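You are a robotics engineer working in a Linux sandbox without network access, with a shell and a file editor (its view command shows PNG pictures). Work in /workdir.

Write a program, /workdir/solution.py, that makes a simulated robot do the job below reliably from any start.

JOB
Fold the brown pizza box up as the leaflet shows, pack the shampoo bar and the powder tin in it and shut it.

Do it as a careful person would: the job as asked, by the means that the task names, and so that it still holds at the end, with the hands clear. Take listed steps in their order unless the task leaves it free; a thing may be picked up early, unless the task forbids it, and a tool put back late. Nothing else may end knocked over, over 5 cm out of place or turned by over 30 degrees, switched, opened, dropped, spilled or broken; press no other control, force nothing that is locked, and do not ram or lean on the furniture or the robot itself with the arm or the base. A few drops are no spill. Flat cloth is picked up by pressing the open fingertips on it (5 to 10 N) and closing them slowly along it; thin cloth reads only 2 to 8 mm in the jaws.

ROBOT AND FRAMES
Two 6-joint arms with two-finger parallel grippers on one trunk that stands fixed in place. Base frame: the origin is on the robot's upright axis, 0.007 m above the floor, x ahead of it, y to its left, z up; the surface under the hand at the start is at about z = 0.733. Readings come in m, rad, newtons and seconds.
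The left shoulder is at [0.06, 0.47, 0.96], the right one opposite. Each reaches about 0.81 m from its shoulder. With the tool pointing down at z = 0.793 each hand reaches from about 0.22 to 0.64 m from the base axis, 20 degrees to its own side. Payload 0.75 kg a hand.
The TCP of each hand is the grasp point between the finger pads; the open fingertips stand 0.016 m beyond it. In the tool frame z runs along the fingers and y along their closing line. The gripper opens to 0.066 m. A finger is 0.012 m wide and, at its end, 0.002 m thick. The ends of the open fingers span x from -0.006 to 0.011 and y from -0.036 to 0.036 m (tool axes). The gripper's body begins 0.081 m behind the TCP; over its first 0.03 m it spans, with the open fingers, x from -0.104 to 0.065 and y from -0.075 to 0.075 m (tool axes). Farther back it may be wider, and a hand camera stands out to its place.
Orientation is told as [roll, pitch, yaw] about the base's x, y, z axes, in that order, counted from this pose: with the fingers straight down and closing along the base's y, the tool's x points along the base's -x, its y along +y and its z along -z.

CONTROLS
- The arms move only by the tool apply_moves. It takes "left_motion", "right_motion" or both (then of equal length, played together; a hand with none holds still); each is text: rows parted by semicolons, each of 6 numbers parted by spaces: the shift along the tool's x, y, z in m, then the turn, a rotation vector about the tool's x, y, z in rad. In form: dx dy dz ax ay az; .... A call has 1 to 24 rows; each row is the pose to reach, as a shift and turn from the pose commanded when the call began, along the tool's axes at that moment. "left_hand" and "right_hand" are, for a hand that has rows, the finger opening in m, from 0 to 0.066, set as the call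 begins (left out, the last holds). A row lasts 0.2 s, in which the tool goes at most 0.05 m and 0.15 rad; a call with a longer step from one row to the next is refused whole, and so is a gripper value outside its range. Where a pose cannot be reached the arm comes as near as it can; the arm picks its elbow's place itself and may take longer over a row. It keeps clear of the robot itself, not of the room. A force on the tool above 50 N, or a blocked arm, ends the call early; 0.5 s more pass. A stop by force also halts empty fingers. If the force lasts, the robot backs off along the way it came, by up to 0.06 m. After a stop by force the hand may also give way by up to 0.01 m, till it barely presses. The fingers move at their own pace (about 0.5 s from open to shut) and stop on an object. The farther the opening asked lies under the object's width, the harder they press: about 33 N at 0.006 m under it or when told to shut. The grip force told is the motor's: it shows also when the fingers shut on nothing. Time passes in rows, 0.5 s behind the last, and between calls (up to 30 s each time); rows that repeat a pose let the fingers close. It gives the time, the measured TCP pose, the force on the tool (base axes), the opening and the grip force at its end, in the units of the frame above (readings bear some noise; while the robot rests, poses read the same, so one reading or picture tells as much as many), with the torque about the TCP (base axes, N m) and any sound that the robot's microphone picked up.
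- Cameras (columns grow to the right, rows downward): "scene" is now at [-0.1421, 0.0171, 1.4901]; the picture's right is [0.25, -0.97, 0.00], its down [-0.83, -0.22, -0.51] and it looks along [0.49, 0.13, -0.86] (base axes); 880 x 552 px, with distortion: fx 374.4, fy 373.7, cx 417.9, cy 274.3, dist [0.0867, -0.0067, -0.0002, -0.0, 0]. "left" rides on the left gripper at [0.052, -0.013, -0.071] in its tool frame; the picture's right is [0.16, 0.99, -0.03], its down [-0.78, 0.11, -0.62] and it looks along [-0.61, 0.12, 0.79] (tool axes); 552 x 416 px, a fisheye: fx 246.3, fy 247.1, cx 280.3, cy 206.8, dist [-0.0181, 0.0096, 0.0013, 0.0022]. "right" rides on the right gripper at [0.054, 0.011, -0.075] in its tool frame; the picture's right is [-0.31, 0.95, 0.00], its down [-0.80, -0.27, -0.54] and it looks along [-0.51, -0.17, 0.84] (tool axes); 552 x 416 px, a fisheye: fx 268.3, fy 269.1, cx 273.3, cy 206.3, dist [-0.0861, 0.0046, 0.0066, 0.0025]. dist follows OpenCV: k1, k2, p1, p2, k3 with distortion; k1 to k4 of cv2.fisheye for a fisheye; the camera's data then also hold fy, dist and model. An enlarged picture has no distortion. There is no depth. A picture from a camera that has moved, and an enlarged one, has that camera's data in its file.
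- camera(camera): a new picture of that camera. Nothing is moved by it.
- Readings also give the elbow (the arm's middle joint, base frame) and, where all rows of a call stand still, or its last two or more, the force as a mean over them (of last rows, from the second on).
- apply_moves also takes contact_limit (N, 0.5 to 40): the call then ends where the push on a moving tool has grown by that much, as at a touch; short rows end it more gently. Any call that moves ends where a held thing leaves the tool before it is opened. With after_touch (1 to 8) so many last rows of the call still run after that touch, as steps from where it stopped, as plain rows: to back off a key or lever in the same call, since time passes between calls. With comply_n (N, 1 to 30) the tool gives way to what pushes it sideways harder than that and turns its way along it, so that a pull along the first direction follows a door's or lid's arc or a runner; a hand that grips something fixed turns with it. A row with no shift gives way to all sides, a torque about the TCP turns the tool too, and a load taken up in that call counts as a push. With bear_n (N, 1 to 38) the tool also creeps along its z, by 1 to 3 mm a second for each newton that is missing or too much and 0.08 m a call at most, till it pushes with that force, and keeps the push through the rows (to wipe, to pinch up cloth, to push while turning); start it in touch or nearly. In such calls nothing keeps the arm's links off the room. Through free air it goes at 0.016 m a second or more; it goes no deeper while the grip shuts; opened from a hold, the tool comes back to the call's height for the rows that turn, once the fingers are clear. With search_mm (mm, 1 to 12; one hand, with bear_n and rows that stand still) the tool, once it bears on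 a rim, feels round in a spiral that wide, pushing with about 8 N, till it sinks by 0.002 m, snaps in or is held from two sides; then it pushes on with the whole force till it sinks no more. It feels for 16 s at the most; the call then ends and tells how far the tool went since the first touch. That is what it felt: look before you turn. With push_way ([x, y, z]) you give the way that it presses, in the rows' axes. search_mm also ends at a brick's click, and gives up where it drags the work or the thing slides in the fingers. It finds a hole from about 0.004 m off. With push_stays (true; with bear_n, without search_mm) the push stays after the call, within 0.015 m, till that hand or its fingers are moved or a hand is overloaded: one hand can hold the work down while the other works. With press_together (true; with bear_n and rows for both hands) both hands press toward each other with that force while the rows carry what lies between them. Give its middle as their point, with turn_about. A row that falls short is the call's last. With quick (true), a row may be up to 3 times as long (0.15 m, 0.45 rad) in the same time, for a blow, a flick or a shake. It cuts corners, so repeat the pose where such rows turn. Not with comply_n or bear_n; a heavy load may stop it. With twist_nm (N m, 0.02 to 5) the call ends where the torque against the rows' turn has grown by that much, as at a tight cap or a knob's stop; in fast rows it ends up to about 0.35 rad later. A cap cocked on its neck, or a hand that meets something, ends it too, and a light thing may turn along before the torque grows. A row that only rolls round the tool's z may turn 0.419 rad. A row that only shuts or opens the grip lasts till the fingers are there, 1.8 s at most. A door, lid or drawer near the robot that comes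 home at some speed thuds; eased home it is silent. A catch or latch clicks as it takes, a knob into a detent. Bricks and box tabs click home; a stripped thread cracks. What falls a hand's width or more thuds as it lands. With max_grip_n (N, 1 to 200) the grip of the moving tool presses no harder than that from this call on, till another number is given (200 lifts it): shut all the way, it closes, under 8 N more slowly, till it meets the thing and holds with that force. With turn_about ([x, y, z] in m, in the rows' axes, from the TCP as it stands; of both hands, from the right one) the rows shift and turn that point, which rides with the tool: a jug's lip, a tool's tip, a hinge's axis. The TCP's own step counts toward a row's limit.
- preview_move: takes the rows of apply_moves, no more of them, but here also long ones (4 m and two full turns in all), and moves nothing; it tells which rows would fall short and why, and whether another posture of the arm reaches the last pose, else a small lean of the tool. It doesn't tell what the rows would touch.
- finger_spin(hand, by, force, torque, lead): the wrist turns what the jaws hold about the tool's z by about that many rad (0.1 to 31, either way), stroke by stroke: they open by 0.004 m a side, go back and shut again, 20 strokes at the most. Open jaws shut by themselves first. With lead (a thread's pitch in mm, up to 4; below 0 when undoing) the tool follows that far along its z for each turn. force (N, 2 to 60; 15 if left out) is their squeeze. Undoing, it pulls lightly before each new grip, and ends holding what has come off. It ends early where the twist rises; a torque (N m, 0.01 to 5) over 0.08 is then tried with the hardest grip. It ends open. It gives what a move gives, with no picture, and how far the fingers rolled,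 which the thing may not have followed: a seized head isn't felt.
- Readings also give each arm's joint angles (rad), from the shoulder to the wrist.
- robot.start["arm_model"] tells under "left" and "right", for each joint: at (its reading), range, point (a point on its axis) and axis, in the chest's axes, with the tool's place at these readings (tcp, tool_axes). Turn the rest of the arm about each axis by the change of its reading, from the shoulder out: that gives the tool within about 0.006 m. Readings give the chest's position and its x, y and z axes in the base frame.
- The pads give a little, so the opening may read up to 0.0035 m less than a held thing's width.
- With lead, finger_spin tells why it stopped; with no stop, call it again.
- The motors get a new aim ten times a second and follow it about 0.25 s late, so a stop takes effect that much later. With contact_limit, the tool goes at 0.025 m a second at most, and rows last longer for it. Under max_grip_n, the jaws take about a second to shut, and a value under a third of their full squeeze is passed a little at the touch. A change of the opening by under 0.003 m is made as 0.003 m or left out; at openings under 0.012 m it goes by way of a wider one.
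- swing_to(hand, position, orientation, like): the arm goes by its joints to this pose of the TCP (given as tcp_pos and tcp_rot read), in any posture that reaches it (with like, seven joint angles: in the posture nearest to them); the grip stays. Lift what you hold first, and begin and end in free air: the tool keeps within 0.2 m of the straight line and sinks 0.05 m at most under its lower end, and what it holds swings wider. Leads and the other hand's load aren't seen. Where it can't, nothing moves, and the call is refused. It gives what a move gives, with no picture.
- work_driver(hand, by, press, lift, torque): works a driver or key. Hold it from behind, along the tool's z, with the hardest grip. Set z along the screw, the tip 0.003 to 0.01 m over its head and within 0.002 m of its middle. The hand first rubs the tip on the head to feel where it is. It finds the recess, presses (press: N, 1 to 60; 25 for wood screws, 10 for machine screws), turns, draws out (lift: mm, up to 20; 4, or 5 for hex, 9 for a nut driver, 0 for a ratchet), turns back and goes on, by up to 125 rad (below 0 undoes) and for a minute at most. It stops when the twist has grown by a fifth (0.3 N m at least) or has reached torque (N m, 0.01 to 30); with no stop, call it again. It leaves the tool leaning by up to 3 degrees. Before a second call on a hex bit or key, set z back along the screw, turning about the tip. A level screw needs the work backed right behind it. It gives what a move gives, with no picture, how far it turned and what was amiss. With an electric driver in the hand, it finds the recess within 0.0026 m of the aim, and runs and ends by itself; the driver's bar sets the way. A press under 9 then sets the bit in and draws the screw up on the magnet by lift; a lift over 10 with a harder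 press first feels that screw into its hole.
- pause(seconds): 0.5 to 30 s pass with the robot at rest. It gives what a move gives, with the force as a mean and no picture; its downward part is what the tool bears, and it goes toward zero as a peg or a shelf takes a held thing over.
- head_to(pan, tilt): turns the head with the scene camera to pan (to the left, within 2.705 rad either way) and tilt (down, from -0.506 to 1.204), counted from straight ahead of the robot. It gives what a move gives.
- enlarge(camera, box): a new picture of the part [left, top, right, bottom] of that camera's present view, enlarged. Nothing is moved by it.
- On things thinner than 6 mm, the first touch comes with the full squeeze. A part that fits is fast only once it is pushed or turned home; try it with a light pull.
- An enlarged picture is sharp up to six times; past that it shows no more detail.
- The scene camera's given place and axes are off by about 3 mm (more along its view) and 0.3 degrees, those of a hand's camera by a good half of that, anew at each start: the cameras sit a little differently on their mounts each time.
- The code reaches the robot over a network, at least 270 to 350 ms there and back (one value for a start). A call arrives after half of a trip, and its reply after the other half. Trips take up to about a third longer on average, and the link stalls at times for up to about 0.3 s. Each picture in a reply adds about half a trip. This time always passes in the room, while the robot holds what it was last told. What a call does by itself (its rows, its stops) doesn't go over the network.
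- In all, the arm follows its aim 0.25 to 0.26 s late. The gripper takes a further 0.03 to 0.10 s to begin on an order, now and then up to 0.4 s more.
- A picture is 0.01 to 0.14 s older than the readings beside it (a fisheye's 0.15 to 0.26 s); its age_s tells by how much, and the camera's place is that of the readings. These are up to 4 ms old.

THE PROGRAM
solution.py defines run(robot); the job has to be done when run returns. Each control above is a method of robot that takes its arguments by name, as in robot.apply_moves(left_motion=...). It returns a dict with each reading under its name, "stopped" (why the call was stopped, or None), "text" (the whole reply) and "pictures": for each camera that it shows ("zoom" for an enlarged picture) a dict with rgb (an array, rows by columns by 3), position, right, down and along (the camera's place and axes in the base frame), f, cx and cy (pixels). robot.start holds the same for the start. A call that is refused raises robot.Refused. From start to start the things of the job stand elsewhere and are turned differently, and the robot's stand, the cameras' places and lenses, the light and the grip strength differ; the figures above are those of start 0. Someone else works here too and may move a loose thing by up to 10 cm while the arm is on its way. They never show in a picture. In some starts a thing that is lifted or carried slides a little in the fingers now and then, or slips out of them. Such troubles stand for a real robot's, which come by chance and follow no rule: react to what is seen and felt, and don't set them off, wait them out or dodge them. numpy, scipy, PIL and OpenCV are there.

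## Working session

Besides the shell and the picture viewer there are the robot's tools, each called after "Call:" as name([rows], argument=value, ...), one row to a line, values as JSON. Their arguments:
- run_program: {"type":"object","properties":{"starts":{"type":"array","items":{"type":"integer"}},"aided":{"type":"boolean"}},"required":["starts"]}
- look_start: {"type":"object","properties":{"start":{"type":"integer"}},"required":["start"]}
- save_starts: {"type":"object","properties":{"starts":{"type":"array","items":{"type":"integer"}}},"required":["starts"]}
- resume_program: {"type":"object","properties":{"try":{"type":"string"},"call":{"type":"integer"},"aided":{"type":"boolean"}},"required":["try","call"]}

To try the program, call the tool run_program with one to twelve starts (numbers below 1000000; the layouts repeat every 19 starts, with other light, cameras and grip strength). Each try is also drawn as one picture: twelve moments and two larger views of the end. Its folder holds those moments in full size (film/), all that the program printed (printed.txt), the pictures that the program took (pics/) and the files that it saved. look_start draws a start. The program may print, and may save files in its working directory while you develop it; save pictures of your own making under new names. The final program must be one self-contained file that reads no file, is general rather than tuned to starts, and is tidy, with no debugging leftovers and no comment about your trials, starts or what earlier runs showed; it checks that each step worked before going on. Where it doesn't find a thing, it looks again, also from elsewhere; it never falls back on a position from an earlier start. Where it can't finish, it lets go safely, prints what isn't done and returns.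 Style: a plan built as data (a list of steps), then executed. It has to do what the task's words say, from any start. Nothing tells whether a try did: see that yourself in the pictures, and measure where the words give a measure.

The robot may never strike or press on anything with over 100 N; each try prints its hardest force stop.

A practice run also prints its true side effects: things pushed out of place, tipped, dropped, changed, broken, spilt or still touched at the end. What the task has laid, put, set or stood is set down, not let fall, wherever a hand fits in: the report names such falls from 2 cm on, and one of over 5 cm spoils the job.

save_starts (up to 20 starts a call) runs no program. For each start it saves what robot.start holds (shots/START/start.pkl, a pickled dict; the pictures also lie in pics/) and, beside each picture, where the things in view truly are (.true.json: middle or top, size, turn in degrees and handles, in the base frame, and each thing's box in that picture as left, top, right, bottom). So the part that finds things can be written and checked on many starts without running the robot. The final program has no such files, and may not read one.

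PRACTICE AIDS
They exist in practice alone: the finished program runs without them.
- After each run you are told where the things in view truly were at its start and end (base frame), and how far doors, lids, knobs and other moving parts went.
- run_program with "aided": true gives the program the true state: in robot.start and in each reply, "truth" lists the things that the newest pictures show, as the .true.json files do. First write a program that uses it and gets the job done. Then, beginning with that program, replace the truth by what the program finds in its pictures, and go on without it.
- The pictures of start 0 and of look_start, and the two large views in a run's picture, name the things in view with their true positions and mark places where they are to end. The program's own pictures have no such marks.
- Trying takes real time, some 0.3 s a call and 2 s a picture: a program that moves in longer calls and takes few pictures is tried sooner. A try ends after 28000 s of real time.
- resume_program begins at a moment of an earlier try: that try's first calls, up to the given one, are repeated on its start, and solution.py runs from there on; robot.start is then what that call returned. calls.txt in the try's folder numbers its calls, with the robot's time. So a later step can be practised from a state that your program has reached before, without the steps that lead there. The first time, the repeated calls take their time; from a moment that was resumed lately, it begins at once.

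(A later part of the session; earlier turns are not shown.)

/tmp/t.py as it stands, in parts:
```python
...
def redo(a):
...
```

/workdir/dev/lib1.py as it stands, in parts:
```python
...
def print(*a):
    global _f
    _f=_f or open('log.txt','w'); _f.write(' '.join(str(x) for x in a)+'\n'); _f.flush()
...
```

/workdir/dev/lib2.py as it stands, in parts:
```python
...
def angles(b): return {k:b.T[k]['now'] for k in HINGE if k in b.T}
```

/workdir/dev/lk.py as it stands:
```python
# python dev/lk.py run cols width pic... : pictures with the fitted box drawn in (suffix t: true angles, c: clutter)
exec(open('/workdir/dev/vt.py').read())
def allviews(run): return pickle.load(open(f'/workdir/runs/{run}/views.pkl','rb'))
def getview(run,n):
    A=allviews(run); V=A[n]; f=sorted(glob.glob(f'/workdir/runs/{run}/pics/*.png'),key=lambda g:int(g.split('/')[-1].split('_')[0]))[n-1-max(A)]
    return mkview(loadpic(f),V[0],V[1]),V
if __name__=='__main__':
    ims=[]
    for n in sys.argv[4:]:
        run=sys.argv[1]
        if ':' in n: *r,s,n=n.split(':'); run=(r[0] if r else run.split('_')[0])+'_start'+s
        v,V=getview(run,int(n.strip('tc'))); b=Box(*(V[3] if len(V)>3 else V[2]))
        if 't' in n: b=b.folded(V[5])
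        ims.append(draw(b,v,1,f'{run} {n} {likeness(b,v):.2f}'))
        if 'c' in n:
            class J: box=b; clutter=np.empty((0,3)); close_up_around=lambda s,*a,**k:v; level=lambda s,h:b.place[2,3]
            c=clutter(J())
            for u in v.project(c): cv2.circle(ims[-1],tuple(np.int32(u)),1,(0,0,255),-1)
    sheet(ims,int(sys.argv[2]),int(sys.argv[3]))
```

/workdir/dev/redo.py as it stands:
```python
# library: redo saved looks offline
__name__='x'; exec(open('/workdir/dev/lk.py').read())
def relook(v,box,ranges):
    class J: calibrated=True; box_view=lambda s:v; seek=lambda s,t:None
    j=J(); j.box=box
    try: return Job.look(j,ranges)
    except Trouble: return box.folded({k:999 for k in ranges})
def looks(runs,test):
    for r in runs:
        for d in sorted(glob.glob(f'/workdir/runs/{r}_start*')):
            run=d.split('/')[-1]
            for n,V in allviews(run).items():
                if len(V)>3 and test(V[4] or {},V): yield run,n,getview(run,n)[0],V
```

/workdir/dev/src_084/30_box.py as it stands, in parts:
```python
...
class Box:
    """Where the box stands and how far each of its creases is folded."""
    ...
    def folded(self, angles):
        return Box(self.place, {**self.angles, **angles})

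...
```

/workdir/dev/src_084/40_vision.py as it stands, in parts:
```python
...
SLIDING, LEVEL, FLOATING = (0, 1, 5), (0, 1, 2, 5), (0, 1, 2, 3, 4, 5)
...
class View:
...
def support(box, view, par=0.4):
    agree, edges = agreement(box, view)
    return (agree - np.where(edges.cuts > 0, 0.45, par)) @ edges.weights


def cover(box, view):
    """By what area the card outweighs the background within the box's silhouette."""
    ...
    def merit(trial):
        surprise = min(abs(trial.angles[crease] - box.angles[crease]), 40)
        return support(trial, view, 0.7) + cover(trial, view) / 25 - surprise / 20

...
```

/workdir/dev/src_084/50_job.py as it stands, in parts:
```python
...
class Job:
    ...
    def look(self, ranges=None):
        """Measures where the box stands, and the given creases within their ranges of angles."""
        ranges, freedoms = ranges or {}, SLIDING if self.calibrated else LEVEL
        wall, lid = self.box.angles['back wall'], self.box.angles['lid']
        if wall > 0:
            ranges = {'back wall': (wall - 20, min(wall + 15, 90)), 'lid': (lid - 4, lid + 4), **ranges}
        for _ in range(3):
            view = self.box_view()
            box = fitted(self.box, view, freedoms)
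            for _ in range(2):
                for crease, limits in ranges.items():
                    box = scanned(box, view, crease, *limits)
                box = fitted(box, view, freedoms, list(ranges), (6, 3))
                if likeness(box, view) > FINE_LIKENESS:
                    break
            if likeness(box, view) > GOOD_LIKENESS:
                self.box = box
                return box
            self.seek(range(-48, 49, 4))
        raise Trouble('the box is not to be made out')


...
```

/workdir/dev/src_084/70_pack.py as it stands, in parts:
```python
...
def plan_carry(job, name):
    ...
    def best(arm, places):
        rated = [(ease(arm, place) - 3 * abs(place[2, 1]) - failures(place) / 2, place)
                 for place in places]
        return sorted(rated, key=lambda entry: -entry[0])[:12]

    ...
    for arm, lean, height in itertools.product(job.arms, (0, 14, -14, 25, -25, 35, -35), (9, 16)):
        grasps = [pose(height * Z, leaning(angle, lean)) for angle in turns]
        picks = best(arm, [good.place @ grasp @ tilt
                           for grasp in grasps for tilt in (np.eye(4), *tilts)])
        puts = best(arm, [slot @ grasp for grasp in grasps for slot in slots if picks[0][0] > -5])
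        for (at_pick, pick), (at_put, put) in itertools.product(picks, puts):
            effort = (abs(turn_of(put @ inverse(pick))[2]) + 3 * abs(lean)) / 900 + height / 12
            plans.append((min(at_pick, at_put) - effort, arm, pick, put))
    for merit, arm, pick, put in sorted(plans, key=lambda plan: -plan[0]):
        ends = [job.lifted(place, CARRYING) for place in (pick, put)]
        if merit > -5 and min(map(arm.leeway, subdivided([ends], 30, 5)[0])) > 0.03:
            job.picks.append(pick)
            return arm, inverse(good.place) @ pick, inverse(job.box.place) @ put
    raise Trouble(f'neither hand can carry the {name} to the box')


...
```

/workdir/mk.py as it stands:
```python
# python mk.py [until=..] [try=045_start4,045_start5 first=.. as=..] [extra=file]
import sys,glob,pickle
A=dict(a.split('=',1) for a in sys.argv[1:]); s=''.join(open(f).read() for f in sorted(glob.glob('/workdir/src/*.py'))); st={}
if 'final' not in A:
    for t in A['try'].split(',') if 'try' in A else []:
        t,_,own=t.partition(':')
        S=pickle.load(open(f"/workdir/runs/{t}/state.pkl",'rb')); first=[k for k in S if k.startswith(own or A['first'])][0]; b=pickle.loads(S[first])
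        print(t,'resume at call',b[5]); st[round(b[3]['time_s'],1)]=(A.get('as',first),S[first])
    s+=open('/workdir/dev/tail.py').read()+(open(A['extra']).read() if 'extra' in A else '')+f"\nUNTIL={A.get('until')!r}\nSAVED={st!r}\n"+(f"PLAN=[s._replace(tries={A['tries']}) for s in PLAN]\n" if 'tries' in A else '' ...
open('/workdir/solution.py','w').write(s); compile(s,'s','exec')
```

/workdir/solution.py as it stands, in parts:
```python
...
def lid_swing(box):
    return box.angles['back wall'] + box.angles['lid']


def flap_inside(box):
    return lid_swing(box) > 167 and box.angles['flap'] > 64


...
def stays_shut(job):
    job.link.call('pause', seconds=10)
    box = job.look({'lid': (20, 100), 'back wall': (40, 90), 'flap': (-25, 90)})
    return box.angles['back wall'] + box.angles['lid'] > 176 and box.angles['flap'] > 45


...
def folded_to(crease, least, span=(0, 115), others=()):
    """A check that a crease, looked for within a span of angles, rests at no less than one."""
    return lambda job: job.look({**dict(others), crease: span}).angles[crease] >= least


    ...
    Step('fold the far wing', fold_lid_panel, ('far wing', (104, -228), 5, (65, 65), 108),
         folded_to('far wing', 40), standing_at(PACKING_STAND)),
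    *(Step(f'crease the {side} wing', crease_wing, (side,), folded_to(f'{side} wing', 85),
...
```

View /workdir/v/a.jpg

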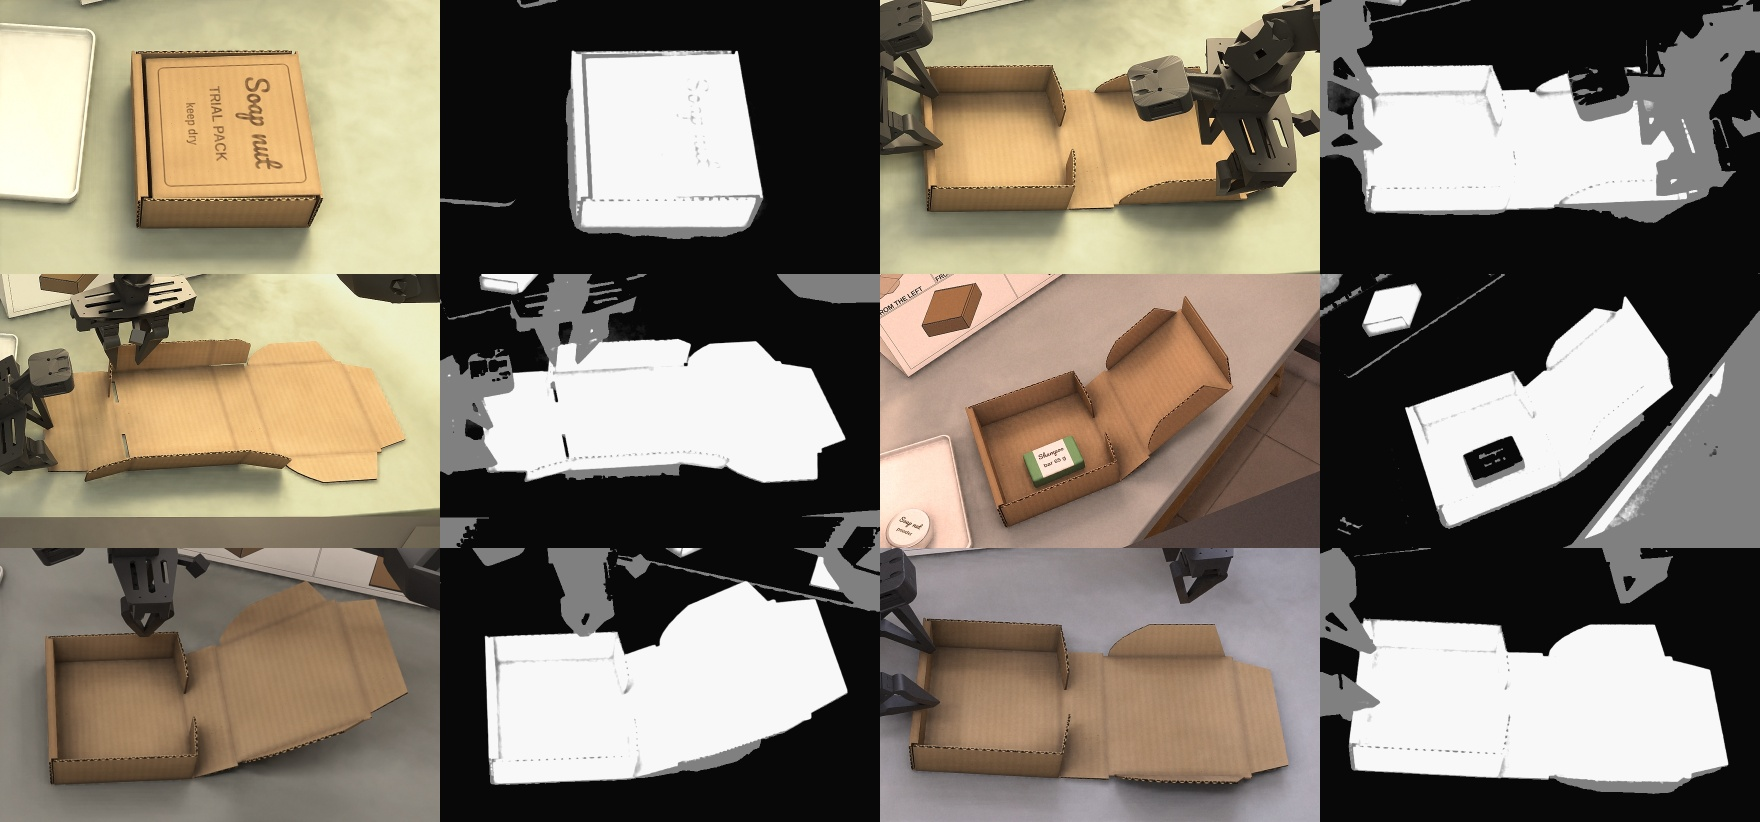

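```bash
cd /workdir && cat > /tmp/c2.py <<'E'
exec(open('/workdir/dev/redo.py').read())
_f=fitted; DROP=[]
def fitted(box,view,fr=SLIDING,creases=(),reaches=(20,12,6,3)):
    b=_f(box,view,fr,creases,reaches)
    if creases: DROP.append((support(b,view)-support(box,view),{k:(round(box.angles[k]),round(b.angles[k])) for k in creases if abs(box.angles[k]-b.angles[k])>2}))
    return b
k=0
for run,n,v,V in looks(['084'],lambda r,V:len(r)>0):
    k+=1
    if k%2!=int(sys.argv[1]): continue
    DROP.clear(); b=relook(v,Box(*V[2]),V[4])
    for d,ch in DROP:
        if d<-4 or any(abs(a-c)>9 for a,c in ch.values()): print(run,n,round(d,1),ch,{q:round(V[5][q]) for q in ch},{q:round(b.angles[q]) for q in ch})
print(k)
E
(python /tmp/c2.py 0 > /tmp/o0 & python /tmp/c2.py 1 > /tmp/o1; wait); cat /tmp/o0 /tmp/o1 | sort
```

```text
084_start1 116 -6.1 {'front wall': (85, 82)} {'front wall': 89} {'front wall': 82}
084_start1 144 -4.9 {} {} {}
084_start1 144 -6.1 {} {} {}
084_start1 151 -3.3 {'back wall': (90, 84), 'lid': (83, 88), 'flap': (78, 90)} {'back wall': 87, 'lid': 85, 'flap': 91} {'back wall': 82, 'lid': 90, 'flap': 92}
084_start1 152 -9.6 {'back wall': (90, 86), 'lid': (93, 96)} {'back wall': 88, 'lid': 94} {'back wall': 83, 'lid': 99}
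084_start1 81 1.3 {'roll': (90, 72)} {'roll': 90} {'roll': 72}
084_start11 134 -12.9 {'roll': (84, 143)} {'roll': 90} {'roll': 143}
084_start11 134 -16.5 {'front wall': (87, 84), 'roll': (90, 110)} {'front wall': 89, 'roll': 90} {'front wall': 92, 'roll': 143}
084_start11 163 -4.3 {} {} {}
084_start11 84 -2.6 {'roll': (73, 51)} {'roll': 90} {'roll': 51}
084_start11 84 -21.1 {'front wall': (91, 87), 'roll': (88, 141)} {'front wall': 89, 'roll': 90} {'front wall': 89, 'roll': 51}
084_start12 119 -15.1 {'front wall': (87, 83), 'roll': (90, 135)} {'front wall': 89, 'roll': 90} {'front wall': 96, 'roll': 56}
084_start12 149 -9.0 {'back wall': (90, 86), 'lid': (93, 97), 'flap': (69, 67)} {'back wall': 88, 'lid': 94, 'flap': 85} {'back wall': 86, 'lid': 97, 'flap': 67}
084_start12 32 -4.1 {'far side': (28, 34)} {'far side': 36} {'far side': 34}
084_start12 84 1.4 {'roll': (90, 73)} {'roll': 90} {'roll': 73}
084_start15 32 -1.1 {'far side': (26, 37)} {'far side': 38} {'far side': 37}
084_start15 49 -11.7 {} {} {}
084_start15 84 -13.1 {'front wall': (87, 77), 'roll': (90, 69)} {'front wall': 89, 'roll': 90} {'front wall': 77, 'roll': 69}
084_start15 84 -18.6 {'roll': (90, 96)} {'roll': 90} {'roll': 69}
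084_start19 103 4.8 {'back wall': (26, 29), 'lid': (7, 5), 'far wing': (58, 45)} {'back wall': 30, 'lid': 6, 'far wing': 54} {'back wall': 29, 'lid': 5, 'far wing': 45}
084_start19 120 -7.7 {'front wall': (91, 89), 'roll': (83, 75)} {'front wall': 89, 'roll': 90} {'front wall': 89, 'roll': 75}
084_start19 146 -10.2 {} {} {}
084_start19 149 -8.3 {'back wall': (88, 86)} {'back wall': 88} {'back wall': 86}
084_start19 73 -0.3 {'near front ear': (85, 97)} {'near front ear': 80} {'near front ear': 97}
084_start24 100 98.3 {'back wall': (-3, 2), 'far wing': (82, 63)} {'back wall': 2, 'far wing': 64} {'back wall': 2, 'far wing': 63}
084_start24 129 -19.9 {'roll': (90, 132)} {'roll': 90} {'roll': 127}
084_start24 129 -28.7 {'front wall': (91, 88), 'roll': (90, 127)} {'front wall': 89, 'roll': 90} {'front wall': 88, 'roll': 127}
084_start24 155 -10.1 {} {} {}
084_start24 158 -6.3 {'flap': (80, 77)} {'flap': 91} {'flap': 77}
084_start24 29 -3.9 {'far side': (24, 35)} {'far side': 36} {'far side': 35}
084_start24 97 1.5 {'far wing': (60, 46)} {'far wing': 54} {'far wing': 46}
084_start29 103 2.9 {'far wing': (62, 45)} {'far wing': 54} {'far wing': 45}
084_start29 117 -27.8 {'front wall': (91, 88), 'roll': (90, 116)} {'front wall': 89, 'roll': 90} {'front wall': 88, 'roll': 117}
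084_start29 117 -29.3 {'front wall': (91, 88), 'roll': (90, 117)} {'front wall': 89, 'roll': 90} {'front wall': 88, 'roll': 117}
084_start29 33 -4.1 {'far side': (30, 37)} {'far side': 37} {'far side': 37}
084_start29 85 -3.6 {'roll': (89, 51)} {'roll': 90} {'roll': 51}
084_start32 101 3.6 {'far wing': (62, 48)} {'far wing': 54} {'far wing': 48}
084_start32 147 -9.2 {} {} {}
084_start32 148 -23.7 {'back wall': (87, 85), 'lid': (90, 93), 'flap': (73, 65)} {'back wall': 88, 'lid': 95, 'flap': 85} {'back wall': 85, 'lid': 97, 'flap': 64}
084_start32 29 -4.2 {'far side': (28, 35)} {'far side': 38} {'far side': 35}
084_start36 106 3.3 {'back wall': (30, 32), 'far wing': (22, 45)} {'back wall': 30, 'far wing': 54} {'back wall': 32, 'far wing': 44}
084_start36 112 -4.7 {'lid': (-3, -6)} {'lid': 2} {'lid': -6}
084_start36 112 -6.9 {'lid': (0, 2), 'near wing': (92, 100)} {'lid': 2, 'near wing': 92} {'lid': -6, 'near wing': 58}
084_start36 115 -10.4 {'lid': (0, 2), 'near wing': (96, 107)} {'lid': 2, 'near wing': 95} {'lid': 2, 'near wing': 107}
084_start36 115 -9.7 {'near wing': (96, 107)} {'near wing': 95} {'near wing': 107}
084_start36 123 3.3 {'front wall': (87, 84), 'roll': (90, 67)} {'front wall': 89, 'roll': 90} {'front wall': 90, 'roll': 67}
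084_start36 162 -7.5 {'back wall': (89, 85), 'lid': (85, 89), 'flap': (76, 73)} {'back wall': 87, 'lid': 86, 'flap': 91} {'back wall': 83, 'lid': 91, 'flap': 70}
084_start36 163 -3.9 {'back wall': (87, 83), 'lid': (97, 100), 'flap': (67, 43)} {'back wall': 88, 'lid': 95, 'flap': 85} {'back wall': 83, 'lid': 100, 'flap': 43}
084_start36 166 -11.8 {'back wall': (89, 84), 'lid': (95, 100), 'flap': (68, 50)} {'back wall': 88, 'lid': 95, 'flap': 84} {'back wall': 84, 'lid': 99, 'flap': 59}
084_start36 166 -7.6 {'flap': (64, 59)} {'flap': 84} {'flap': 59}
084_start36 167 -8.3 {'back wall': (89, 84), 'lid': (86, 92), 'flap': (76, 68)} {'back wall': 88, 'lid': 95, 'flap': 84} {'back wall': 84, 'lid': 93, 'flap': 70}
084_start36 168 -5.7 {'back wall': (90, 86), 'lid': (93, 96)} {'back wall': 88, 'lid': 95} {'back wall': 84, 'lid': 100}
084_start36 50 -32.2 {'near side': (64, 62)} {'near side': 62} {'near side': 62}
084_start36 73 0.1 {'near front ear': (85, 74)} {'near front ear': 79} {'near front ear': 65}
084_start36 76 0.0 {'near front ear': (85, 100)} {'near front ear': 83} {'near front ear': 100}
084_start36 88 2.0 {'roll': (90, 80)} {'roll': 90} {'roll': 80}
084_start37 146 -11.3 {} {} {}
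084_start37 149 -8.4 {} {} {}
084_start37 34 -7.6 {'far side': (24, 39)} {'far side': 40} {'far side': 39}
084_start37 88 -21.1 {'front wall': (91, 86), 'roll': (90, 129)} {'front wall': 89, 'roll': 90} {'front wall': 89, 'roll': 59}
084_start8 116 -26.1 {'front wall': (91, 88), 'roll': (90, 122)} {'front wall': 89, 'roll': 90} {'front wall': 88, 'roll': 122}
084_start8 116 -27.1 {'front wall': (91, 88), 'roll': (90, 122)} {'front wall': 89, 'roll': 90} {'front wall': 88, 'roll': 122}
084_start8 99 0.4 {'far wing': (56, 45)} {'far wing': 54} {'far wing': 45}
084_start9 107 3.6 {'far wing': (62, 47)} {'far wing': 54} {'far wing': 47}
084_start9 150 -6.1 {'flap': (80, 86)} {'flap': 92} {'flap': 73}
084_start9 151 -11.2 {'back wall': (87, 85)} {'back wall': 88} {'back wall': 85}
084_start9 37 -4.0 {'far side': (28, 38)} {'far side': 36} {'far side': 38}
084_start9 77 -0.6 {'near front ear': (66, 92)} {'near front ear': 78} {'near front ear': 92}
084_start9 77 0.0 {'near front ear': (85, 75)} {'near front ear': 78} {'near front ear': 92}
084_start9 89 -4.2 {'roll': (90, 50)} {'roll': 90} {'roll': 50}
404
404
```

```bash
cd /workdir && python - <<'E'
import sys; sys.path.insert(0,'/workdir'); from ed import *
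fn('scanned','''def merit(box, view):
    return support(box, view, 0.7) + cover(box, view) / 25


def scanned(box, view, crease, low, high):
    """The box with one crease at the angle, within limits, that suits the picture best."""
    def plausibility(trial):
        return merit(trial, view) - min(abs(trial.angles[crease] - box.angles[crease]), 40) / 20

    angles = np.arange(low, high + 1, 1 if crease in ('back wall', 'lid', 'roll') else 2)
    return max(box, *(box.folded({crease: angle}) for angle in angles), key=plausibility)


def measured(box, view, freedoms, ranges):
    """The box with some creases scanned, then refined unless that suits the picture much worse."""
    for crease, limits in ranges.items():
        box = scanned(box, view, crease, *limits)
    refined = fitted(box, view, freedoms, list(ranges), (6, 3))
    for crease in ranges:
        unrefined = refined.folded({crease: box.angles[crease]})
        if merit(unrefined, view) > merit(refined, view) + MARGIN:
            refined = unrefined
    return refined
''')
rep('''                for crease, limits in ranges.items():
                    box = scanned(box, view, crease, *limits)
                box = fitted(box, view, freedoms, list(ranges), (6, 3))
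''','''                box = measured(box, view, freedoms, ranges)
''',1)
rep("for merit, arm, pick, put in sorted","for rating, arm, pick, put in sorted",1)
rep("if merit > -5 and","if rating > -5 and",1)
E
cat > /tmp/c3.py <<'E'
exec(open('/workdir/dev/redo.py').read())
k=0; R=[]
for run,n,v,V in looks(['084'],lambda r,V:len(r)>0):
    k+=1
    if k%2!=int(sys.argv[1]): continue
    o=[]
    for MARGIN in (999,20,10,4): o.append(relook(v,Box(*V[2]),V[4]).angles)
    for q in V[4]: R.append((run,n,q,V[5][q],[a[q] for a in o]))
pickle.dump(R,open(f'/tmp/r{sys.argv[1]}.pkl','wb'))
E
cat > /tmp/c4.py <<'E'
import pickle,numpy as np,collections
R=sum((pickle.load(open(f'/tmp/r{i}.pkl','rb')) for i in (0,1)),[]); G=collections.defaultdict(list)
for run,n,q,t,a in R: G[q,int(np.digitize(t,(15,45,70)))].append(np.array(a)-t)
for k in sorted(G):
    e=np.array(G[k]); print(k,len(e),' | '.join(f'{c.min():.0f} {np.median(c):.0f} {c.max():.0f}' for c in e.T))
E
(python /tmp/c3.py 0 & python /tmp/c3.py 1; wait); python /tmp/c4.py
```

```text
('back wall', 1) 22 -3 -2 0 | -3 -2 0 | -3 -2 0 | -3 -2 0
('back wall', 3) 11 -4 -1 4 | -4 -1 4 | -4 -1 4 | -4 -0 4
('far back ear', 0) 12 -0 -0 1 | -0 -0 1 | -0 -0 1 | -0 -0 1
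('far back ear', 3) 12 -1 -1 1 | -1 -1 1 | -1 -1 1 | -1 -1 1
('far front ear', 0) 12 -1 -0 -0 | -1 -0 -0 | -1 -0 -0 | -1 -0 -0
('far front ear', 3) 12 4 7 10 | 4 7 10 | 4 7 10 | 4 7 10
('far side', 0) 14 -0 -0 0 | -0 -0 0 | -0 -0 0 | -2 -0 0
('far side', 1) 34 -3 -0 1 | -3 -0 1 | -3 -0 1 | -16 -2 0
('far side', 2) 7 -3 -2 -1 | -3 -2 -1 | -3 2 4 | 2 3 4
('far side', 3) 30 -3 -2 -1 | -3 -2 2 | -2 2 3 | -2 2 3
('far wing', 2) 13 -10 -6 -1 | -10 -6 -1 | -10 -6 -1 | -10 -6 2
('far wing', 3) 18 -4 -4 -2 | -4 -4 -2 | -4 -4 -2 | -4 0 2
('flap', 2) 21 -6 -0 1 | -6 -0 1 | -4 -0 1 | -4 0 4
('flap', 3) 23 -42 -17 5 | -21 -17 5 | -21 -17 5 | -21 -17 5
('front wall', 1) 24 -4 -2 -1 | -4 -2 -1 | -4 -2 1 | -2 -1 1
('front wall', 3) 26 -13 -1 6 | -7 -1 3 | -7 -1 3 | -5 0 3
('lid', 0) 1 -1 -1 -1 | -1 -1 -1 | -1 -1 -1 | -1 -1 -1
('lid', 1) 10 2 3 5 | 2 3 5 | 2 3 5 | 2 3 5
('lid', 2) 10 3 3 5 | 3 3 5 | 3 3 5 | 3 3 5
('lid', 3) 12 -3 1 5 | -3 -0 5 | -3 -0 5 | -4 -0 5
('near back ear', 0) 12 -0 0 1 | -0 0 1 | -0 0 1 | -0 0 1
('near back ear', 3) 12 -2 -1 2 | -2 -1 2 | -2 -1 2 | -2 -1 2
('near front ear', 0) 13 -0 0 103 | -0 0 103 | -0 0 103 | -0 0 103
('near front ear', 3) 12 -14 9 17 | -14 9 17 | -14 9 17 | -14 9 17
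('near side', 0) 17 -1 -1 -0 | -1 -1 -0 | -1 -0 4 | -1 4 4
('near side', 1) 33 -3 -1 -1 | -3 -1 -1 | -3 -1 -1 | -3 -1 0
('near side', 2) 14 -1 0 2 | -1 0 2 | -1 0 2 | -1 0 2
('near side', 3) 25 -0 0 1 | -0 0 1 | -0 0 1 | -0 0 1
('near wing', 2) 11 -3 -1 4 | -3 -1 4 | -3 -1 4 | -2 -0 4
('near wing', 3) 12 -34 0 12 | -34 0 12 | -34 0 12 | -0 0 2
('roll', 3) 23 -40 -15 54 | -40 -13 0 | -40 -13 0 | -40 -13 0
```

```bash
cd /workdir && python - <<'E'
import sys; sys.path.insert(0,'/workdir'); from ed import *
rep("+ MARGIN:","+ 15:",1)
rep("folded_to('far wing', 40)","folded_to('far wing', 35)",1)
rep("return lid_swing(box) > 167 and box.angles['flap'] > 64","swing = lid_swing(box)\n    return swing > 167 and box.angles['flap'] > np.interp(swing, (170, 177), (64, 45))",1)
rep("return box.angles['back wall'] + box.angles['lid'] > 176 and box.angles['flap'] > 45","return lid_swing(box) > 176 and flap_inside(box)",1)
E
python mk.py && rm -rf dev/src_085 && cp -r src dev/src_085 && python -c "import ast;ast.parse(open('solution.py').read())"
```

```text
(no output)
```

Call:
run_program(starts=[40,41,44,45,52,54,38,47,58,74,75,76], aided=true)

```text
start 40: the program ran to its end; ended at 1680 s after 825 calls; force stops 0; side effects: none; picture: runs/087_start40/film.png
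truly, at the start (base frame, m): brown pizza box middle [0.41, -0.067, 0.741], turned 177.0 degrees; shampoo bar middle [0.423, 0.24, 0.754], turned 81.0 degrees; brown pizza box inside top [0.41, -0.069, 0.742], turned 177.0 degrees; powder tin middle [0.528, 0.192, 0.752], turned -56.0 degrees; brown pizza box right side middle [0.304, -0.061, 0.741], turned to -0.0 degrees (shut 90.0, open 0.0); goods tray middle [0.478, 0.224, 0.745], turned -106.0 degrees; brown pizza box right front ear middle [0.31, 0.041, 0.741], turned to -0.0 degrees (shut 90.0, open 0.0); brown pizza box right back ear middle [0.299, -0.161, 0.741], turned to 0.0 degrees (shut 90.0, open 0.0); brown pizza box front wall middle [0.416, 0.034, 0.741], turned to -0.0 degrees (shut 90.0, open 0.0); brown pizza box back wall middle [0.404, -0.167, 0.741], turned to -0.0 degrees (shut 90.0, open 0.0); laundry tub middle [0.564, 0.444, 0.783], turned -90.0 degrees; brown pizza box wall top middle [0.417, 0.061, 0.741], turned to -0.0 degrees (shut 90.0, open 0.0); brown pizza box inner wall middle [0.419, 0.088, 0.741], turned to 0.0 degrees (shut 90.0, open 0.0); brown pizza box right lid wing middle [0.304, -0.26, 0.741], turned to 0.0 degrees (shut 90.0, open 0.0); checked towel middle [0.588, 0.465, 0.766], its own corners [[0.5, 0.453, 0.744], [0.562, 0.376, 0.755], [0.712, 0.522, 0.809], [0.506, 0.431, 0.802]], 18% lying open; brown pizza box left side middle [0.515, -0.073, 0.741], turned to -0.0 degrees (shut 90.0, open 0.0)
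truly, at the end (base frame, m): brown pizza box middle [0.366, -0.043, 0.741], turned -177.0 degrees; brown pizza box inside top [0.366, -0.045, 0.742], turned -177.0 degrees; powder tin middle [0.401, -0.069, 0.752], turned -52.0 degrees; laundry tub middle [0.564, 0.444, 0.783], turned -90.0 degrees; checked towel middle [0.588, 0.465, 0.766], its own corners [[0.5, 0.453, 0.744], [0.562, 0.376, 0.755], [0.712, 0.522, 0.809], [0.506, 0.431, 0.802]], 18% lying open; teal t-shirt middle [0.558, -0.74, 0.775], its own corners (two of the hem, then the upper outer ends) [[0.572, -0.822, 0.745], [0.554, -0.753, 0.745], [0.662, -0.693, 0.744], [0.484, -0.797, 0.744]], the middle of its top edge [0.583, -0.662, 0.749], 19% lying open; goods tray middle [0.478, 0.224, 0.745], turned -106.0 degrees; laundry tub middle [0.567, -0.748, 0.783], turned -90.0 degrees
truly, parts that move: brown pizza box right side turns from 90 (shut) to 0 (open) degrees: -0 at the start, -0 to 136.6 on the way, 89.5 at the end; brown pizza box right front ear turns from 90 (shut) to 0 (open) degrees: -0 at the start, -5.6 to 150.8 on the way, 89.6 at the end; brown pizza box right back ear turns from 90 (shut) to 0 (open) degrees: 0 at the start, -5.6 to 153.8 on the way, 89.4 at the end; brown pizza box front wall turns from 90 (shut) to 0 (open) degrees: -0 at the start, -2.4 to 90.7 on the way, 89.4 at the end; brown pizza box back wall turns from 90 (shut) to 0 (open) degrees: -0 at the start, -2.8 to 90.5 on the way, 87.5 at the end; brown pizza box wall top turns from 90 (shut) to 0 (open) degrees: -0 at the start, -0.1 to 98.1 on the way, 85.9 at the end; brown pizza box inner wall turns from 90 (shut) to 0 (open) degrees: 0 at the start, 0 to 110.4 on the way, 93.2 at the end; brown pizza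 box right lid wing turns from 90 (shut) to 0 (open) degrees: 0 at the start, -0.1 to 169.7 on the way, 93.5 at the end
Trying to raise the near side: it does not come off the table.
Trying to crease the far wing: the check did not pass.
The box is folded, packed and shut.

start 41: the program ran to its end; ended at 1784 s after 898 calls; force stops 0; side effects: none; picture: runs/087_start41/film.png
truly, at the start (base frame, m): brown pizza box middle [0.338, -0.251, 0.735], turned 169.0 degrees; shampoo bar middle [0.469, 0.029, 0.747], turned -21.0 degrees; brown pizza box inside top [0.338, -0.253, 0.736], turned 169.0 degrees; powder tin middle [0.381, -0.008, 0.746], turned -105.0 degrees; goods tray middle [0.431, 0.026, 0.739], turned 106.0 degrees; brown pizza box back wall middle [0.319, -0.35, 0.735], turned to -0.0 degrees (shut 90.0, open 0.0); brown pizza box left back ear middle [0.423, -0.37, 0.735], turned to 0.0 degrees (shut 90.0, open 0.0); brown pizza box left side middle [0.442, -0.272, 0.735], turned to -0.0 degrees (shut 90.0, open 0.0); brown pizza box inner wall middle [0.368, -0.099, 0.735], turned to 0.0 degrees (shut 90.0, open 0.0); brown pizza box right back ear middle [0.216, -0.329, 0.735], turned to 0.0 degrees (shut 90.0, open 0.0); brown pizza box right side middle [0.235, -0.231, 0.735], turned to -0.0 degrees (shut 90.0, open 0.0); brown pizza box lid middle [0.301, -0.444, 0.735], turned to 0.0 degrees (shut 90.0, open 0.0); brown pizza box front wall middle [0.358, -0.152, 0.735], turned to -0.0 degrees (shut 90.0, open 0.0); brown pizza box wall top middle [0.363, -0.126, 0.735], turned to -0.0 degrees (shut 90.0, open 0.0); brown pizza box left lid wing middle [0.394, -0.465, 0.735], turned to 0.0 degrees (shut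 90.0, open 0.0); brown pizza box left front ear middle [0.462, -0.171, 0.735], turned to -0.0 degrees (shut 90.0, open 0.0)
truly, at the end (base frame, m): brown pizza box middle [0.37, -0.129, 0.735], turned -176.0 degrees; shampoo bar middle [0.347, -0.119, 0.746], turned -86.0 degrees; brown pizza box inside top [0.37, -0.131, 0.736], turned -176.0 degrees; powder tin middle [0.407, -0.143, 0.746], turned 153.0 degrees; brown pizza box right back ear middle [0.321, -0.206, 0.759], turned to 89.4 degrees (shut 90.0, open 0.0); brown pizza box back wall middle [0.375, -0.206, 0.759], turned to 87.5 degrees (shut 90.0, open 0.0); leaflet middle [0.632, -0.365, 0.866], turned -82.0 degrees; brown pizza box left back ear middle [0.43, -0.199, 0.759], turned to 89.4 degrees (shut 90.0, open 0.0); checked towel middle [0.585, 0.288, 0.763], its own corners [[0.5, 0.272, 0.738], [0.553, 0.192, 0.755], [0.714, 0.371, 0.819], [0.537, 0.242, 0.776]], 17% lying open; laundry tub middle [0.561, 0.265, 0.774], turned -91.0 degrees; brown pizza box lid middle [0.371, -0.136, 0.779], turned to 95.1 degrees (shut 90.0, open 0.0)
truly, parts that move: brown pizza box back wall turns from 90 (shut) to 0 (open) degrees: -0 at the start, -2.8 to 90.5 on the way, 87.5 at the end; brown pizza box left back ear turns from 90 (shut) to 0 (open) degrees: 0 at the start, -23.8 to 155.5 on the way, 89.4 at the end; brown pizza box left side turns from 90 (shut) to 0 (open) degrees: -0 at the start, -0 to 145.1 on the way, 89.7 at the end; brown pizza box inner wall turns from 90 (shut) to 0 (open) degrees: 0 at the start, 0 to 103.7 on the way, 85 at the end; brown pizza box right back ear turns from 90 (shut) to 0 (open) degrees: 0 at the start, -3.3 to 154.1 on the way, 89.4 at the end;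 brown pizza box right side turns from 90 (shut) to 0 (open) degrees: -0 at the start, -0 to 134.6 on the way, 89.7 at the end; brown pizza box lid turns from 90 (shut) to 0 (open) degrees: 0 at the start, -2.6 to 95.1 on the way, 95.1 at the end; brown pizza box front wall turns from 90 (shut) to 0 (open) degrees: -0 at the start, -0.6 to 90.7 on the way, 89.4 at the end
Trying to raise the near side: it does not come off the table.
Trying to crease the far wing: the check did not pass.
Trying to crease the far wing: the check did not pass.
The box is folded, packed and shut.

start 44: the program ran to its end; ended at 1460 s after 738 calls; force stops 0; side effects: none; picture: runs/087_start44/film.png
truly, at the start (base frame, m): brown pizza box middle [0.471, -0.109, 0.74], turned 178.0 degrees; shampoo bar middle [0.306, 0.166, 0.753], turned 76.0 degrees; brown pizza box inside top [0.471, -0.111, 0.742], turned 178.0 degrees; powder tin middle [0.29, 0.252, 0.753], turned -161.0 degrees; brown pizza box right side middle [0.366, -0.105, 0.74], turned to -0.0 degrees (shut 90.0, open 0.0); brown pizza box right front ear middle [0.37, -0.003, 0.74], turned to -0.0 degrees (shut 90.0, open 0.0); brown pizza box right back ear middle [0.362, -0.205, 0.74], turned to 0.0 degrees (shut 90.0, open 0.0); brown pizza box front wall middle [0.475, -0.008, 0.74], turned to -0.0 degrees (shut 90.0, open 0.0); brown pizza box back wall middle [0.468, -0.21, 0.74], turned to -0.0 degrees (shut 90.0, open 0.0); brown pizza box wall top middle [0.476, 0.019, 0.74], turned to -0.0 degrees (shut 90.0, open 0.0); brown pizza box inner wall middle [0.477, 0.046, 0.74], turned to 0.0 degrees (shut 90.0, open 0.0); brown pizza box right lid wing middle [0.369, -0.305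, 0.74], turned to 0.0 degrees (shut 90.0, open 0.0); goods tray middle [0.312, 0.216, 0.745], turned 10.0 degrees; brown pizza box left side middle [0.577, -0.113, 0.74], turned to -0.0 degrees (shut 90.0, open 0.0); brown pizza box lid middle [0.464, -0.305, 0.74], turned to 0.0 degrees (shut 90.0, open 0.0); brown pizza box left front ear middle [0.581, -0.011, 0.74], turned to -0.0 degrees (shut 90.0, open 0.0)
truly, at the end (base frame, m): brown pizza box middle [0.375, -0.02, 0.74], turned -168.0 degrees; shampoo bar middle [0.401, -0.021, 0.751], turned 102.0 degrees; brown pizza box inside top [0.375, -0.022, 0.742], turned -168.0 degrees; powder tin middle [0.343, -0.022, 0.751], turned -163.0 degrees; laundry tub middle [0.526, 0.444, 0.783], turned -75.0 degrees; checked towel middle [0.545, 0.469, 0.767], its own corners [[0.469, 0.434, 0.744], [0.537, 0.375, 0.759], [0.641, 0.568, 0.809], [0.504, 0.409, 0.788]], 18% lying open; goods tray middle [0.312, 0.216, 0.745], turned 10.0 degrees
truly, parts that move: brown pizza box right side turns from 90 (shut) to 0 (open) degrees: -0 at the start, -0 to 142.8 on the way, 89.8 at the end; brown pizza box right front ear turns from 90 (shut) to 0 (open) degrees: -0 at the start, -17.9 to 149.8 on the way, 89.6 at the end; brown pizza box right back ear turns from 90 (shut) to 0 (open) degrees: 0 at the start, -17.9 to 153.1 on the way, 89.4 at the end; brown pizza box front wall turns from 90 (shut) to 0 (open) degrees: -0 at the start, -3.8 to 90.8 on the way, 89.4 at the end; brown pizza box back wall turns from 90 (shut) to 0 (open) degrees: -0 at the start, -2 to 90.5 on the way, 87.5 at the end; brown pizza box wall top turns from 90 (shut) to 0 (open) degrees: -0 at the start, -0.1 to 98.1 on the way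, 94.7 at the end; brown pizza box inner wall turns from 90 (shut) to 0 (open) degrees: 0 at the start, 0 to 110.7 on the way, 84.4 at the end; brown pizza box right lid wing turns from 90 (shut) to 0 (open) degrees: 0 at the start, 0 to 168.5 on the way, 92.2 at the end
Trying to crease the far wing: the check did not pass.
The box is folded, packed and shut.

start 45: the program ran to its end; ended at 1442 s after 715 calls; force stops 0; side effects: none; picture: runs/087_start45/film.png
truly, at the start (base frame, m): brown pizza box middle [0.335, -0.117, 0.737], turned -166.0 degrees; shampoo bar middle [0.417, 0.14, 0.749], turned 120.0 degrees; brown pizza box inside top [0.335, -0.118, 0.739], turned -166.0 degrees; powder tin middle [0.512, 0.115, 0.749], turned 125.0 degrees; brown pizza box right side middle [0.232, -0.141, 0.737], turned to -0.0 degrees (shut 90.0, open 0.0); brown pizza box back wall middle [0.359, -0.215, 0.737], turned to -0.0 degrees (shut 90.0, open 0.0); brown pizza box right back ear middle [0.256, -0.239, 0.737], turned to 0.0 degrees (shut 90.0, open 0.0); brown pizza box inner wall middle [0.299, 0.034, 0.737], turned to 0.0 degrees (shut 90.0, open 0.0); brown pizza box front wall middle [0.311, -0.019, 0.737], turned to -0.0 degrees (shut 90.0, open 0.0); goods tray middle [0.463, 0.139, 0.742], turned -92.0 degrees; brown pizza box left side middle [0.438, -0.092, 0.737], turned to -0.0 degrees (shut 90.0, open 0.0); brown pizza box right front ear middle [0.208, -0.042, 0.737], turned to -0.0 degrees (shut 90.0, open 0.0); brown pizza box wall top middle [0.305, 0.008, 0.737], turned to -0.0 degrees (shut 90.0, open 0.0); brown pizza box left back ear middle [0.461, -0.189, 0.737], turned to 0.0 degrees (shut 90.0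, open 0.0); brown pizza box lid middle [0.381, -0.307, 0.737], turned to 0.0 degrees (shut 90.0, open 0.0); brown pizza box left front ear middle [0.414, 0.008, 0.737], turned to -0.0 degrees (shut 90.0, open 0.0)
truly, at the end (base frame, m): brown pizza box middle [0.364, -0.018, 0.737], turned 177.0 degrees; shampoo bar middle [0.39, -0.004, 0.748], turned 87.0 degrees; brown pizza box inside top [0.364, -0.019, 0.739], turned 177.0 degrees; powder tin middle [0.334, -0.009, 0.748], turned 48.0 degrees; leaflet middle [0.614, -0.311, 0.868], turned -105.0 degrees; teal t-shirt middle [0.438, -0.838, 0.771], its own corners (two of the hem, then the upper outer ends) [[0.439, -0.921, 0.742], [0.432, -0.85, 0.741], [0.547, -0.807, 0.741], [0.355, -0.883, 0.741]], the middle of its top edge [0.474, -0.765, 0.745], 19% lying open; laundry tub middle [0.624, 0.332, 0.778], turned -99.0 degrees
truly, parts that move: brown pizza box right side turns from 90 (shut) to 0 (open) degrees: -0 at the start, -0 to 137.9 on the way, 89.8 at the end; brown pizza box back wall turns from 90 (shut) to 0 (open) degrees: -0 at the start, -3.8 to 90.5 on the way, 87.5 at the end; brown pizza box right back ear turns from 90 (shut) to 0 (open) degrees: 0 at the start, -9.8 to 154.2 on the way, 89.4 at the end; brown pizza box inner wall turns from 90 (shut) to 0 (open) degrees: 0 at the start, 0 to 108.4 on the way, 84.4 at the end; brown pizza box front wall turns from 90 (shut) to 0 (open) degrees: -0 at the start, -3.3 to 91.3 on the way, 89.4 at the end; brown pizza box left side turns from 90 (shut) to 0 (open) degrees: -0 at the start, -0 to 140.4 on the way, 89.8 at the end; brown pizza box right front ear turns from 90 (shut) to 0 (open) degrees: -0 at the start, -9.8 to 153.6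 on the way, 89.6 at the end; brown pizza box wall top turns from 90 (shut) to 0 (open) degrees: -0 at the start, -0 to 97.9 on the way, 94.7 at the end
Trying to fold the near front ear in: the check did not pass.
Trying to fold the near front ear in: the check did not pass.
The box is folded, packed and shut.

start 52: the program ran to its end; ended at 1431 s after 716 calls; force stops 0; side effects: none; picture: runs/087_start52/film.png
truly, at the start (base frame, m): brown pizza box middle [0.416, -0.165, 0.749], turned 177.0 degrees; shampoo bar middle [0.34, 0.171, 0.762], turned -86.0 degrees; brown pizza box inside top [0.416, -0.167, 0.751], turned 177.0 degrees; powder tin middle [0.467, 0.171, 0.762], turned -63.0 degrees; goods tray middle [0.406, 0.175, 0.754], turned -96.0 degrees; brown pizza box right side middle [0.311, -0.159, 0.749], turned to -0.0 degrees (shut 90.0, open 0.0); brown pizza box right front ear middle [0.316, -0.057, 0.749], turned to -0.0 degrees (shut 90.0, open 0.0); brown pizza box right back ear middle [0.305, -0.259, 0.749], turned to 0.0 degrees (shut 90.0, open 0.0); brown pizza box front wall middle [0.422, -0.064, 0.749], turned to -0.0 degrees (shut 90.0, open 0.0); brown pizza box inner wall middle [0.425, -0.01, 0.749], turned to 0.0 degrees (shut 90.0, open 0.0); brown pizza box back wall middle [0.41, -0.265, 0.749], turned to -0.0 degrees (shut 90.0, open 0.0); brown pizza box wall top middle [0.423, -0.037, 0.749], turned to -0.0 degrees (shut 90.0, open 0.0); brown pizza box left side middle [0.522, -0.171, 0.749], turned to -0.0 degrees (shut 90.0, open 0.0); brown pizza box right lid wing middle [0.31, -0.358, 0.749], turned to 0.0 degrees (shut 90.0, open 0.0); brown pizza box left front ear middle [0.527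, -0.069, 0.749], turned to -0.0 degrees (shut 90.0, open 0.0); brown pizza box lid middle [0.405, -0.361, 0.749], turned to 0.0 degrees (shut 90.0, open 0.0)
truly, at the end (base frame, m): brown pizza box middle [0.36, -0.035, 0.749], turned -176.0 degrees; shampoo bar middle [0.338, -0.021, 0.761], turned -87.0 degrees; brown pizza box inside top [0.36, -0.037, 0.751], turned -176.0 degrees; powder tin middle [0.392, -0.062, 0.761], turned -74.0 degrees; laundry tub middle [0.556, 0.41, 0.792], turned -86.0 degrees; checked towel middle [0.58, 0.435, 0.78], its own corners [[0.49, 0.414, 0.753], [0.564, 0.35, 0.753], [0.68, 0.524, 0.852], [0.532, 0.37, 0.788]], 20% lying open; goods tray middle [0.406, 0.175, 0.754], turned -96.0 degrees
truly, parts that move: brown pizza box right side turns from 90 (shut) to 0 (open) degrees: -0 at the start, -0 to 138.4 on the way, 89.8 at the end; brown pizza box right front ear turns from 90 (shut) to 0 (open) degrees: -0 at the start, -7.3 to 149.2 on the way, 89.6 at the end; brown pizza box right back ear turns from 90 (shut) to 0 (open) degrees: 0 at the start, -7.3 to 153.7 on the way, 89.4 at the end; brown pizza box front wall turns from 90 (shut) to 0 (open) degrees: -0 at the start, -1.4 to 90.8 on the way, 89.4 at the end; brown pizza box inner wall turns from 90 (shut) to 0 (open) degrees: 0 at the start, 0 to 105.8 on the way, 84.3 at the end; brown pizza box back wall turns from 90 (shut) to 0 (open) degrees: -0 at the start, -2.2 to 90.5 on the way, 87.5 at the end; brown pizza box wall top turns from 90 (shut) to 0 (open) degrees: -0 at the start, -0.1 to 97 on the way, 94.9 at the end; brown pizza box left side turns from 90 (shut) to 0 (open) degrees: -0 at the start, -0 to 146.1 on the way, 89.8 at the end
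Trying to crease the far wing: the check did not pass.
The box is folded, packed and shut.

start 54: the program ran to its end; ended at 1518 s after 746 calls; force stops 0; side effects: none; picture: runs/087_start54/film.png
truly, at the start (base frame, m): brown pizza box middle [0.402, -0.064, 0.751], turned -156.0 degrees; shampoo bar middle [0.327, 0.215, 0.762], turned -5.0 degrees; brown pizza box inside top [0.402, -0.065, 0.752], turned -156.0 degrees; powder tin middle [0.401, 0.265, 0.763], turned 77.0 degrees; goods tray middle [0.349, 0.238, 0.755], turned -66.0 degrees; brown pizza box right side middle [0.305, -0.107, 0.751], turned to -0.0 degrees (shut 90.0, open 0.0); brown pizza box right back ear middle [0.347, -0.198, 0.751], turned to 0.0 degrees (shut 90.0, open 0.0); brown pizza box right front ear middle [0.263, -0.014, 0.751], turned to -0.0 degrees (shut 90.0, open 0.0); brown pizza box back wall middle [0.443, -0.156, 0.751], turned to -0.0 degrees (shut 90.0, open 0.0); brown pizza box front wall middle [0.36, 0.028, 0.751], turned to -0.0 degrees (shut 90.0, open 0.0); laundry tub middle [0.493, 0.529, 0.791], turned -76.0 degrees; brown pizza box wall top middle [0.349, 0.053, 0.751], turned to -0.0 degrees (shut 90.0, open 0.0); brown pizza box inner wall middle [0.338, 0.078, 0.751], turned to 0.0 degrees (shut 90.0, open 0.0); checked towel middle [0.507, 0.557, 0.783], its own corners [[0.422, 0.519, 0.754], [0.506, 0.455, 0.762], [0.611, 0.678, 0.835], [0.441, 0.508, 0.816]], 18% lying open; brown pizza box left side middle [0.498, -0.02, 0.751], turned to -0.0 degrees (shut 90.0, open 0.0); brown pizza box right lid wing middle [0.397, -0.285, 0.751], turned to 0.0 degrees (shut 90.0, open 0.0)
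truly, at the end (base frame, m): brown pizza box middle [0.364, -0.044, 0.751], turned -177.0 degrees; brown pizza box inside top [0.364, -0.046, 0.752], turned -177.0 degrees; powder tin middle [0.401, -0.077, 0.763], turned 95.0 degrees; laundry tub middle [0.493, 0.529, 0.791], turned -76.0 degrees; checked towel middle [0.507, 0.557, 0.783], its own corners [[0.422, 0.519, 0.754], [0.506, 0.455, 0.762], [0.611, 0.678, 0.835], [0.441, 0.508, 0.816]], 18% lying open; goods tray middle [0.358, 0.227, 0.755], turned -57.0 degrees
truly, parts that move: brown pizza box right side turns from 90 (shut) to 0 (open) degrees: -0 at the start, -0 to 138.2 on the way, 89.8 at the end; brown pizza box right back ear turns from 90 (shut) to 0 (open) degrees: 0 at the start, -9.3 to 153.7 on the way, 89.4 at the end; brown pizza box right front ear turns from 90 (shut) to 0 (open) degrees: -0 at the start, -9.3 to 150 on the way, 89.6 at the end; brown pizza box back wall turns from 90 (shut) to 0 (open) degrees: -0 at the start, -2.2 to 90.5 on the way, 87.5 at the end; brown pizza box front wall turns from 90 (shut) to 0 (open) degrees: -0 at the start, -4.1 to 90.8 on the way, 89.4 at the end; brown pizza box wall top turns from 90 (shut) to 0 (open) degrees: -0 at the start, -0.1 to 97.8 on the way, 94.8 at the end; brown pizza box inner wall turns from 90 (shut) to 0 (open) degrees: 0 at the start, 0 to 108.2 on the way, 84.4 at the end; brown pizza box left side turns from 90 (shut) to 0 (open) degrees: -0 at the start, -0 to 144.4 on the way, 89.8 at the end
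Trying to crease the far wing: the check did not pass.
Trying to pack the tin: the check did not pass.
The box is folded, packed and shut.

start 38: the program ran to its end; ended at 1410 s after 684 calls; force stops 0; side effects: none; picture: runs/087_start38/film.png
truly, at the start (base frame, m): brown pizza box middle [0.433, -0.114, 0.735], turned 138.0 degrees; shampoo bar middle [0.553, 0.135, 0.748], turned -179.0 degrees; brown pizza box inside top [0.432, -0.115, 0.736], turned 138.0 degrees; powder tin middle [0.465, 0.15, 0.747], turned 108.0 degrees; brown pizza box back wall middle [0.366, -0.189, 0.735], turned to -0.0 degrees (shut 90.0, open 0.0); brown pizza box left back ear middle [0.445, -0.258, 0.735], turned to 0.0 degrees (shut 90.0, open 0.0); brown pizza box left side middle [0.512, -0.184, 0.735], turned to -0.0 degrees (shut 90.0, open 0.0); brown pizza box lid middle [0.303, -0.261, 0.735], turned to 0.0 degrees (shut 90.0, open 0.0); brown pizza box left lid wing middle [0.372, -0.326, 0.735], turned to 0.0 degrees (shut 90.0, open 0.0); brown pizza box right back ear middle [0.287, -0.119, 0.735], turned to 0.0 degrees (shut 90.0, open 0.0); brown pizza box right side middle [0.354, -0.043, 0.735], turned to -0.0 degrees (shut 90.0, open 0.0); brown pizza box right lid wing middle [0.229, -0.2, 0.735], turned to 0.0 degrees (shut 90.0, open 0.0); brown pizza box front wall middle [0.5, -0.038, 0.735], turned to -0.0 degrees (shut 90.0, open 0.0); brown pizza box left front ear middle [0.58, -0.107, 0.735], turned to -0.0 degrees (shut 90.0, open 0.0); leaflet middle [0.662, -0.332, 0.866], turned -107.0 degrees; brown pizza box lid flap middle [0.242, -0.329, 0.735], turned to 0.0 degrees (shut 90.0, open 0.0)
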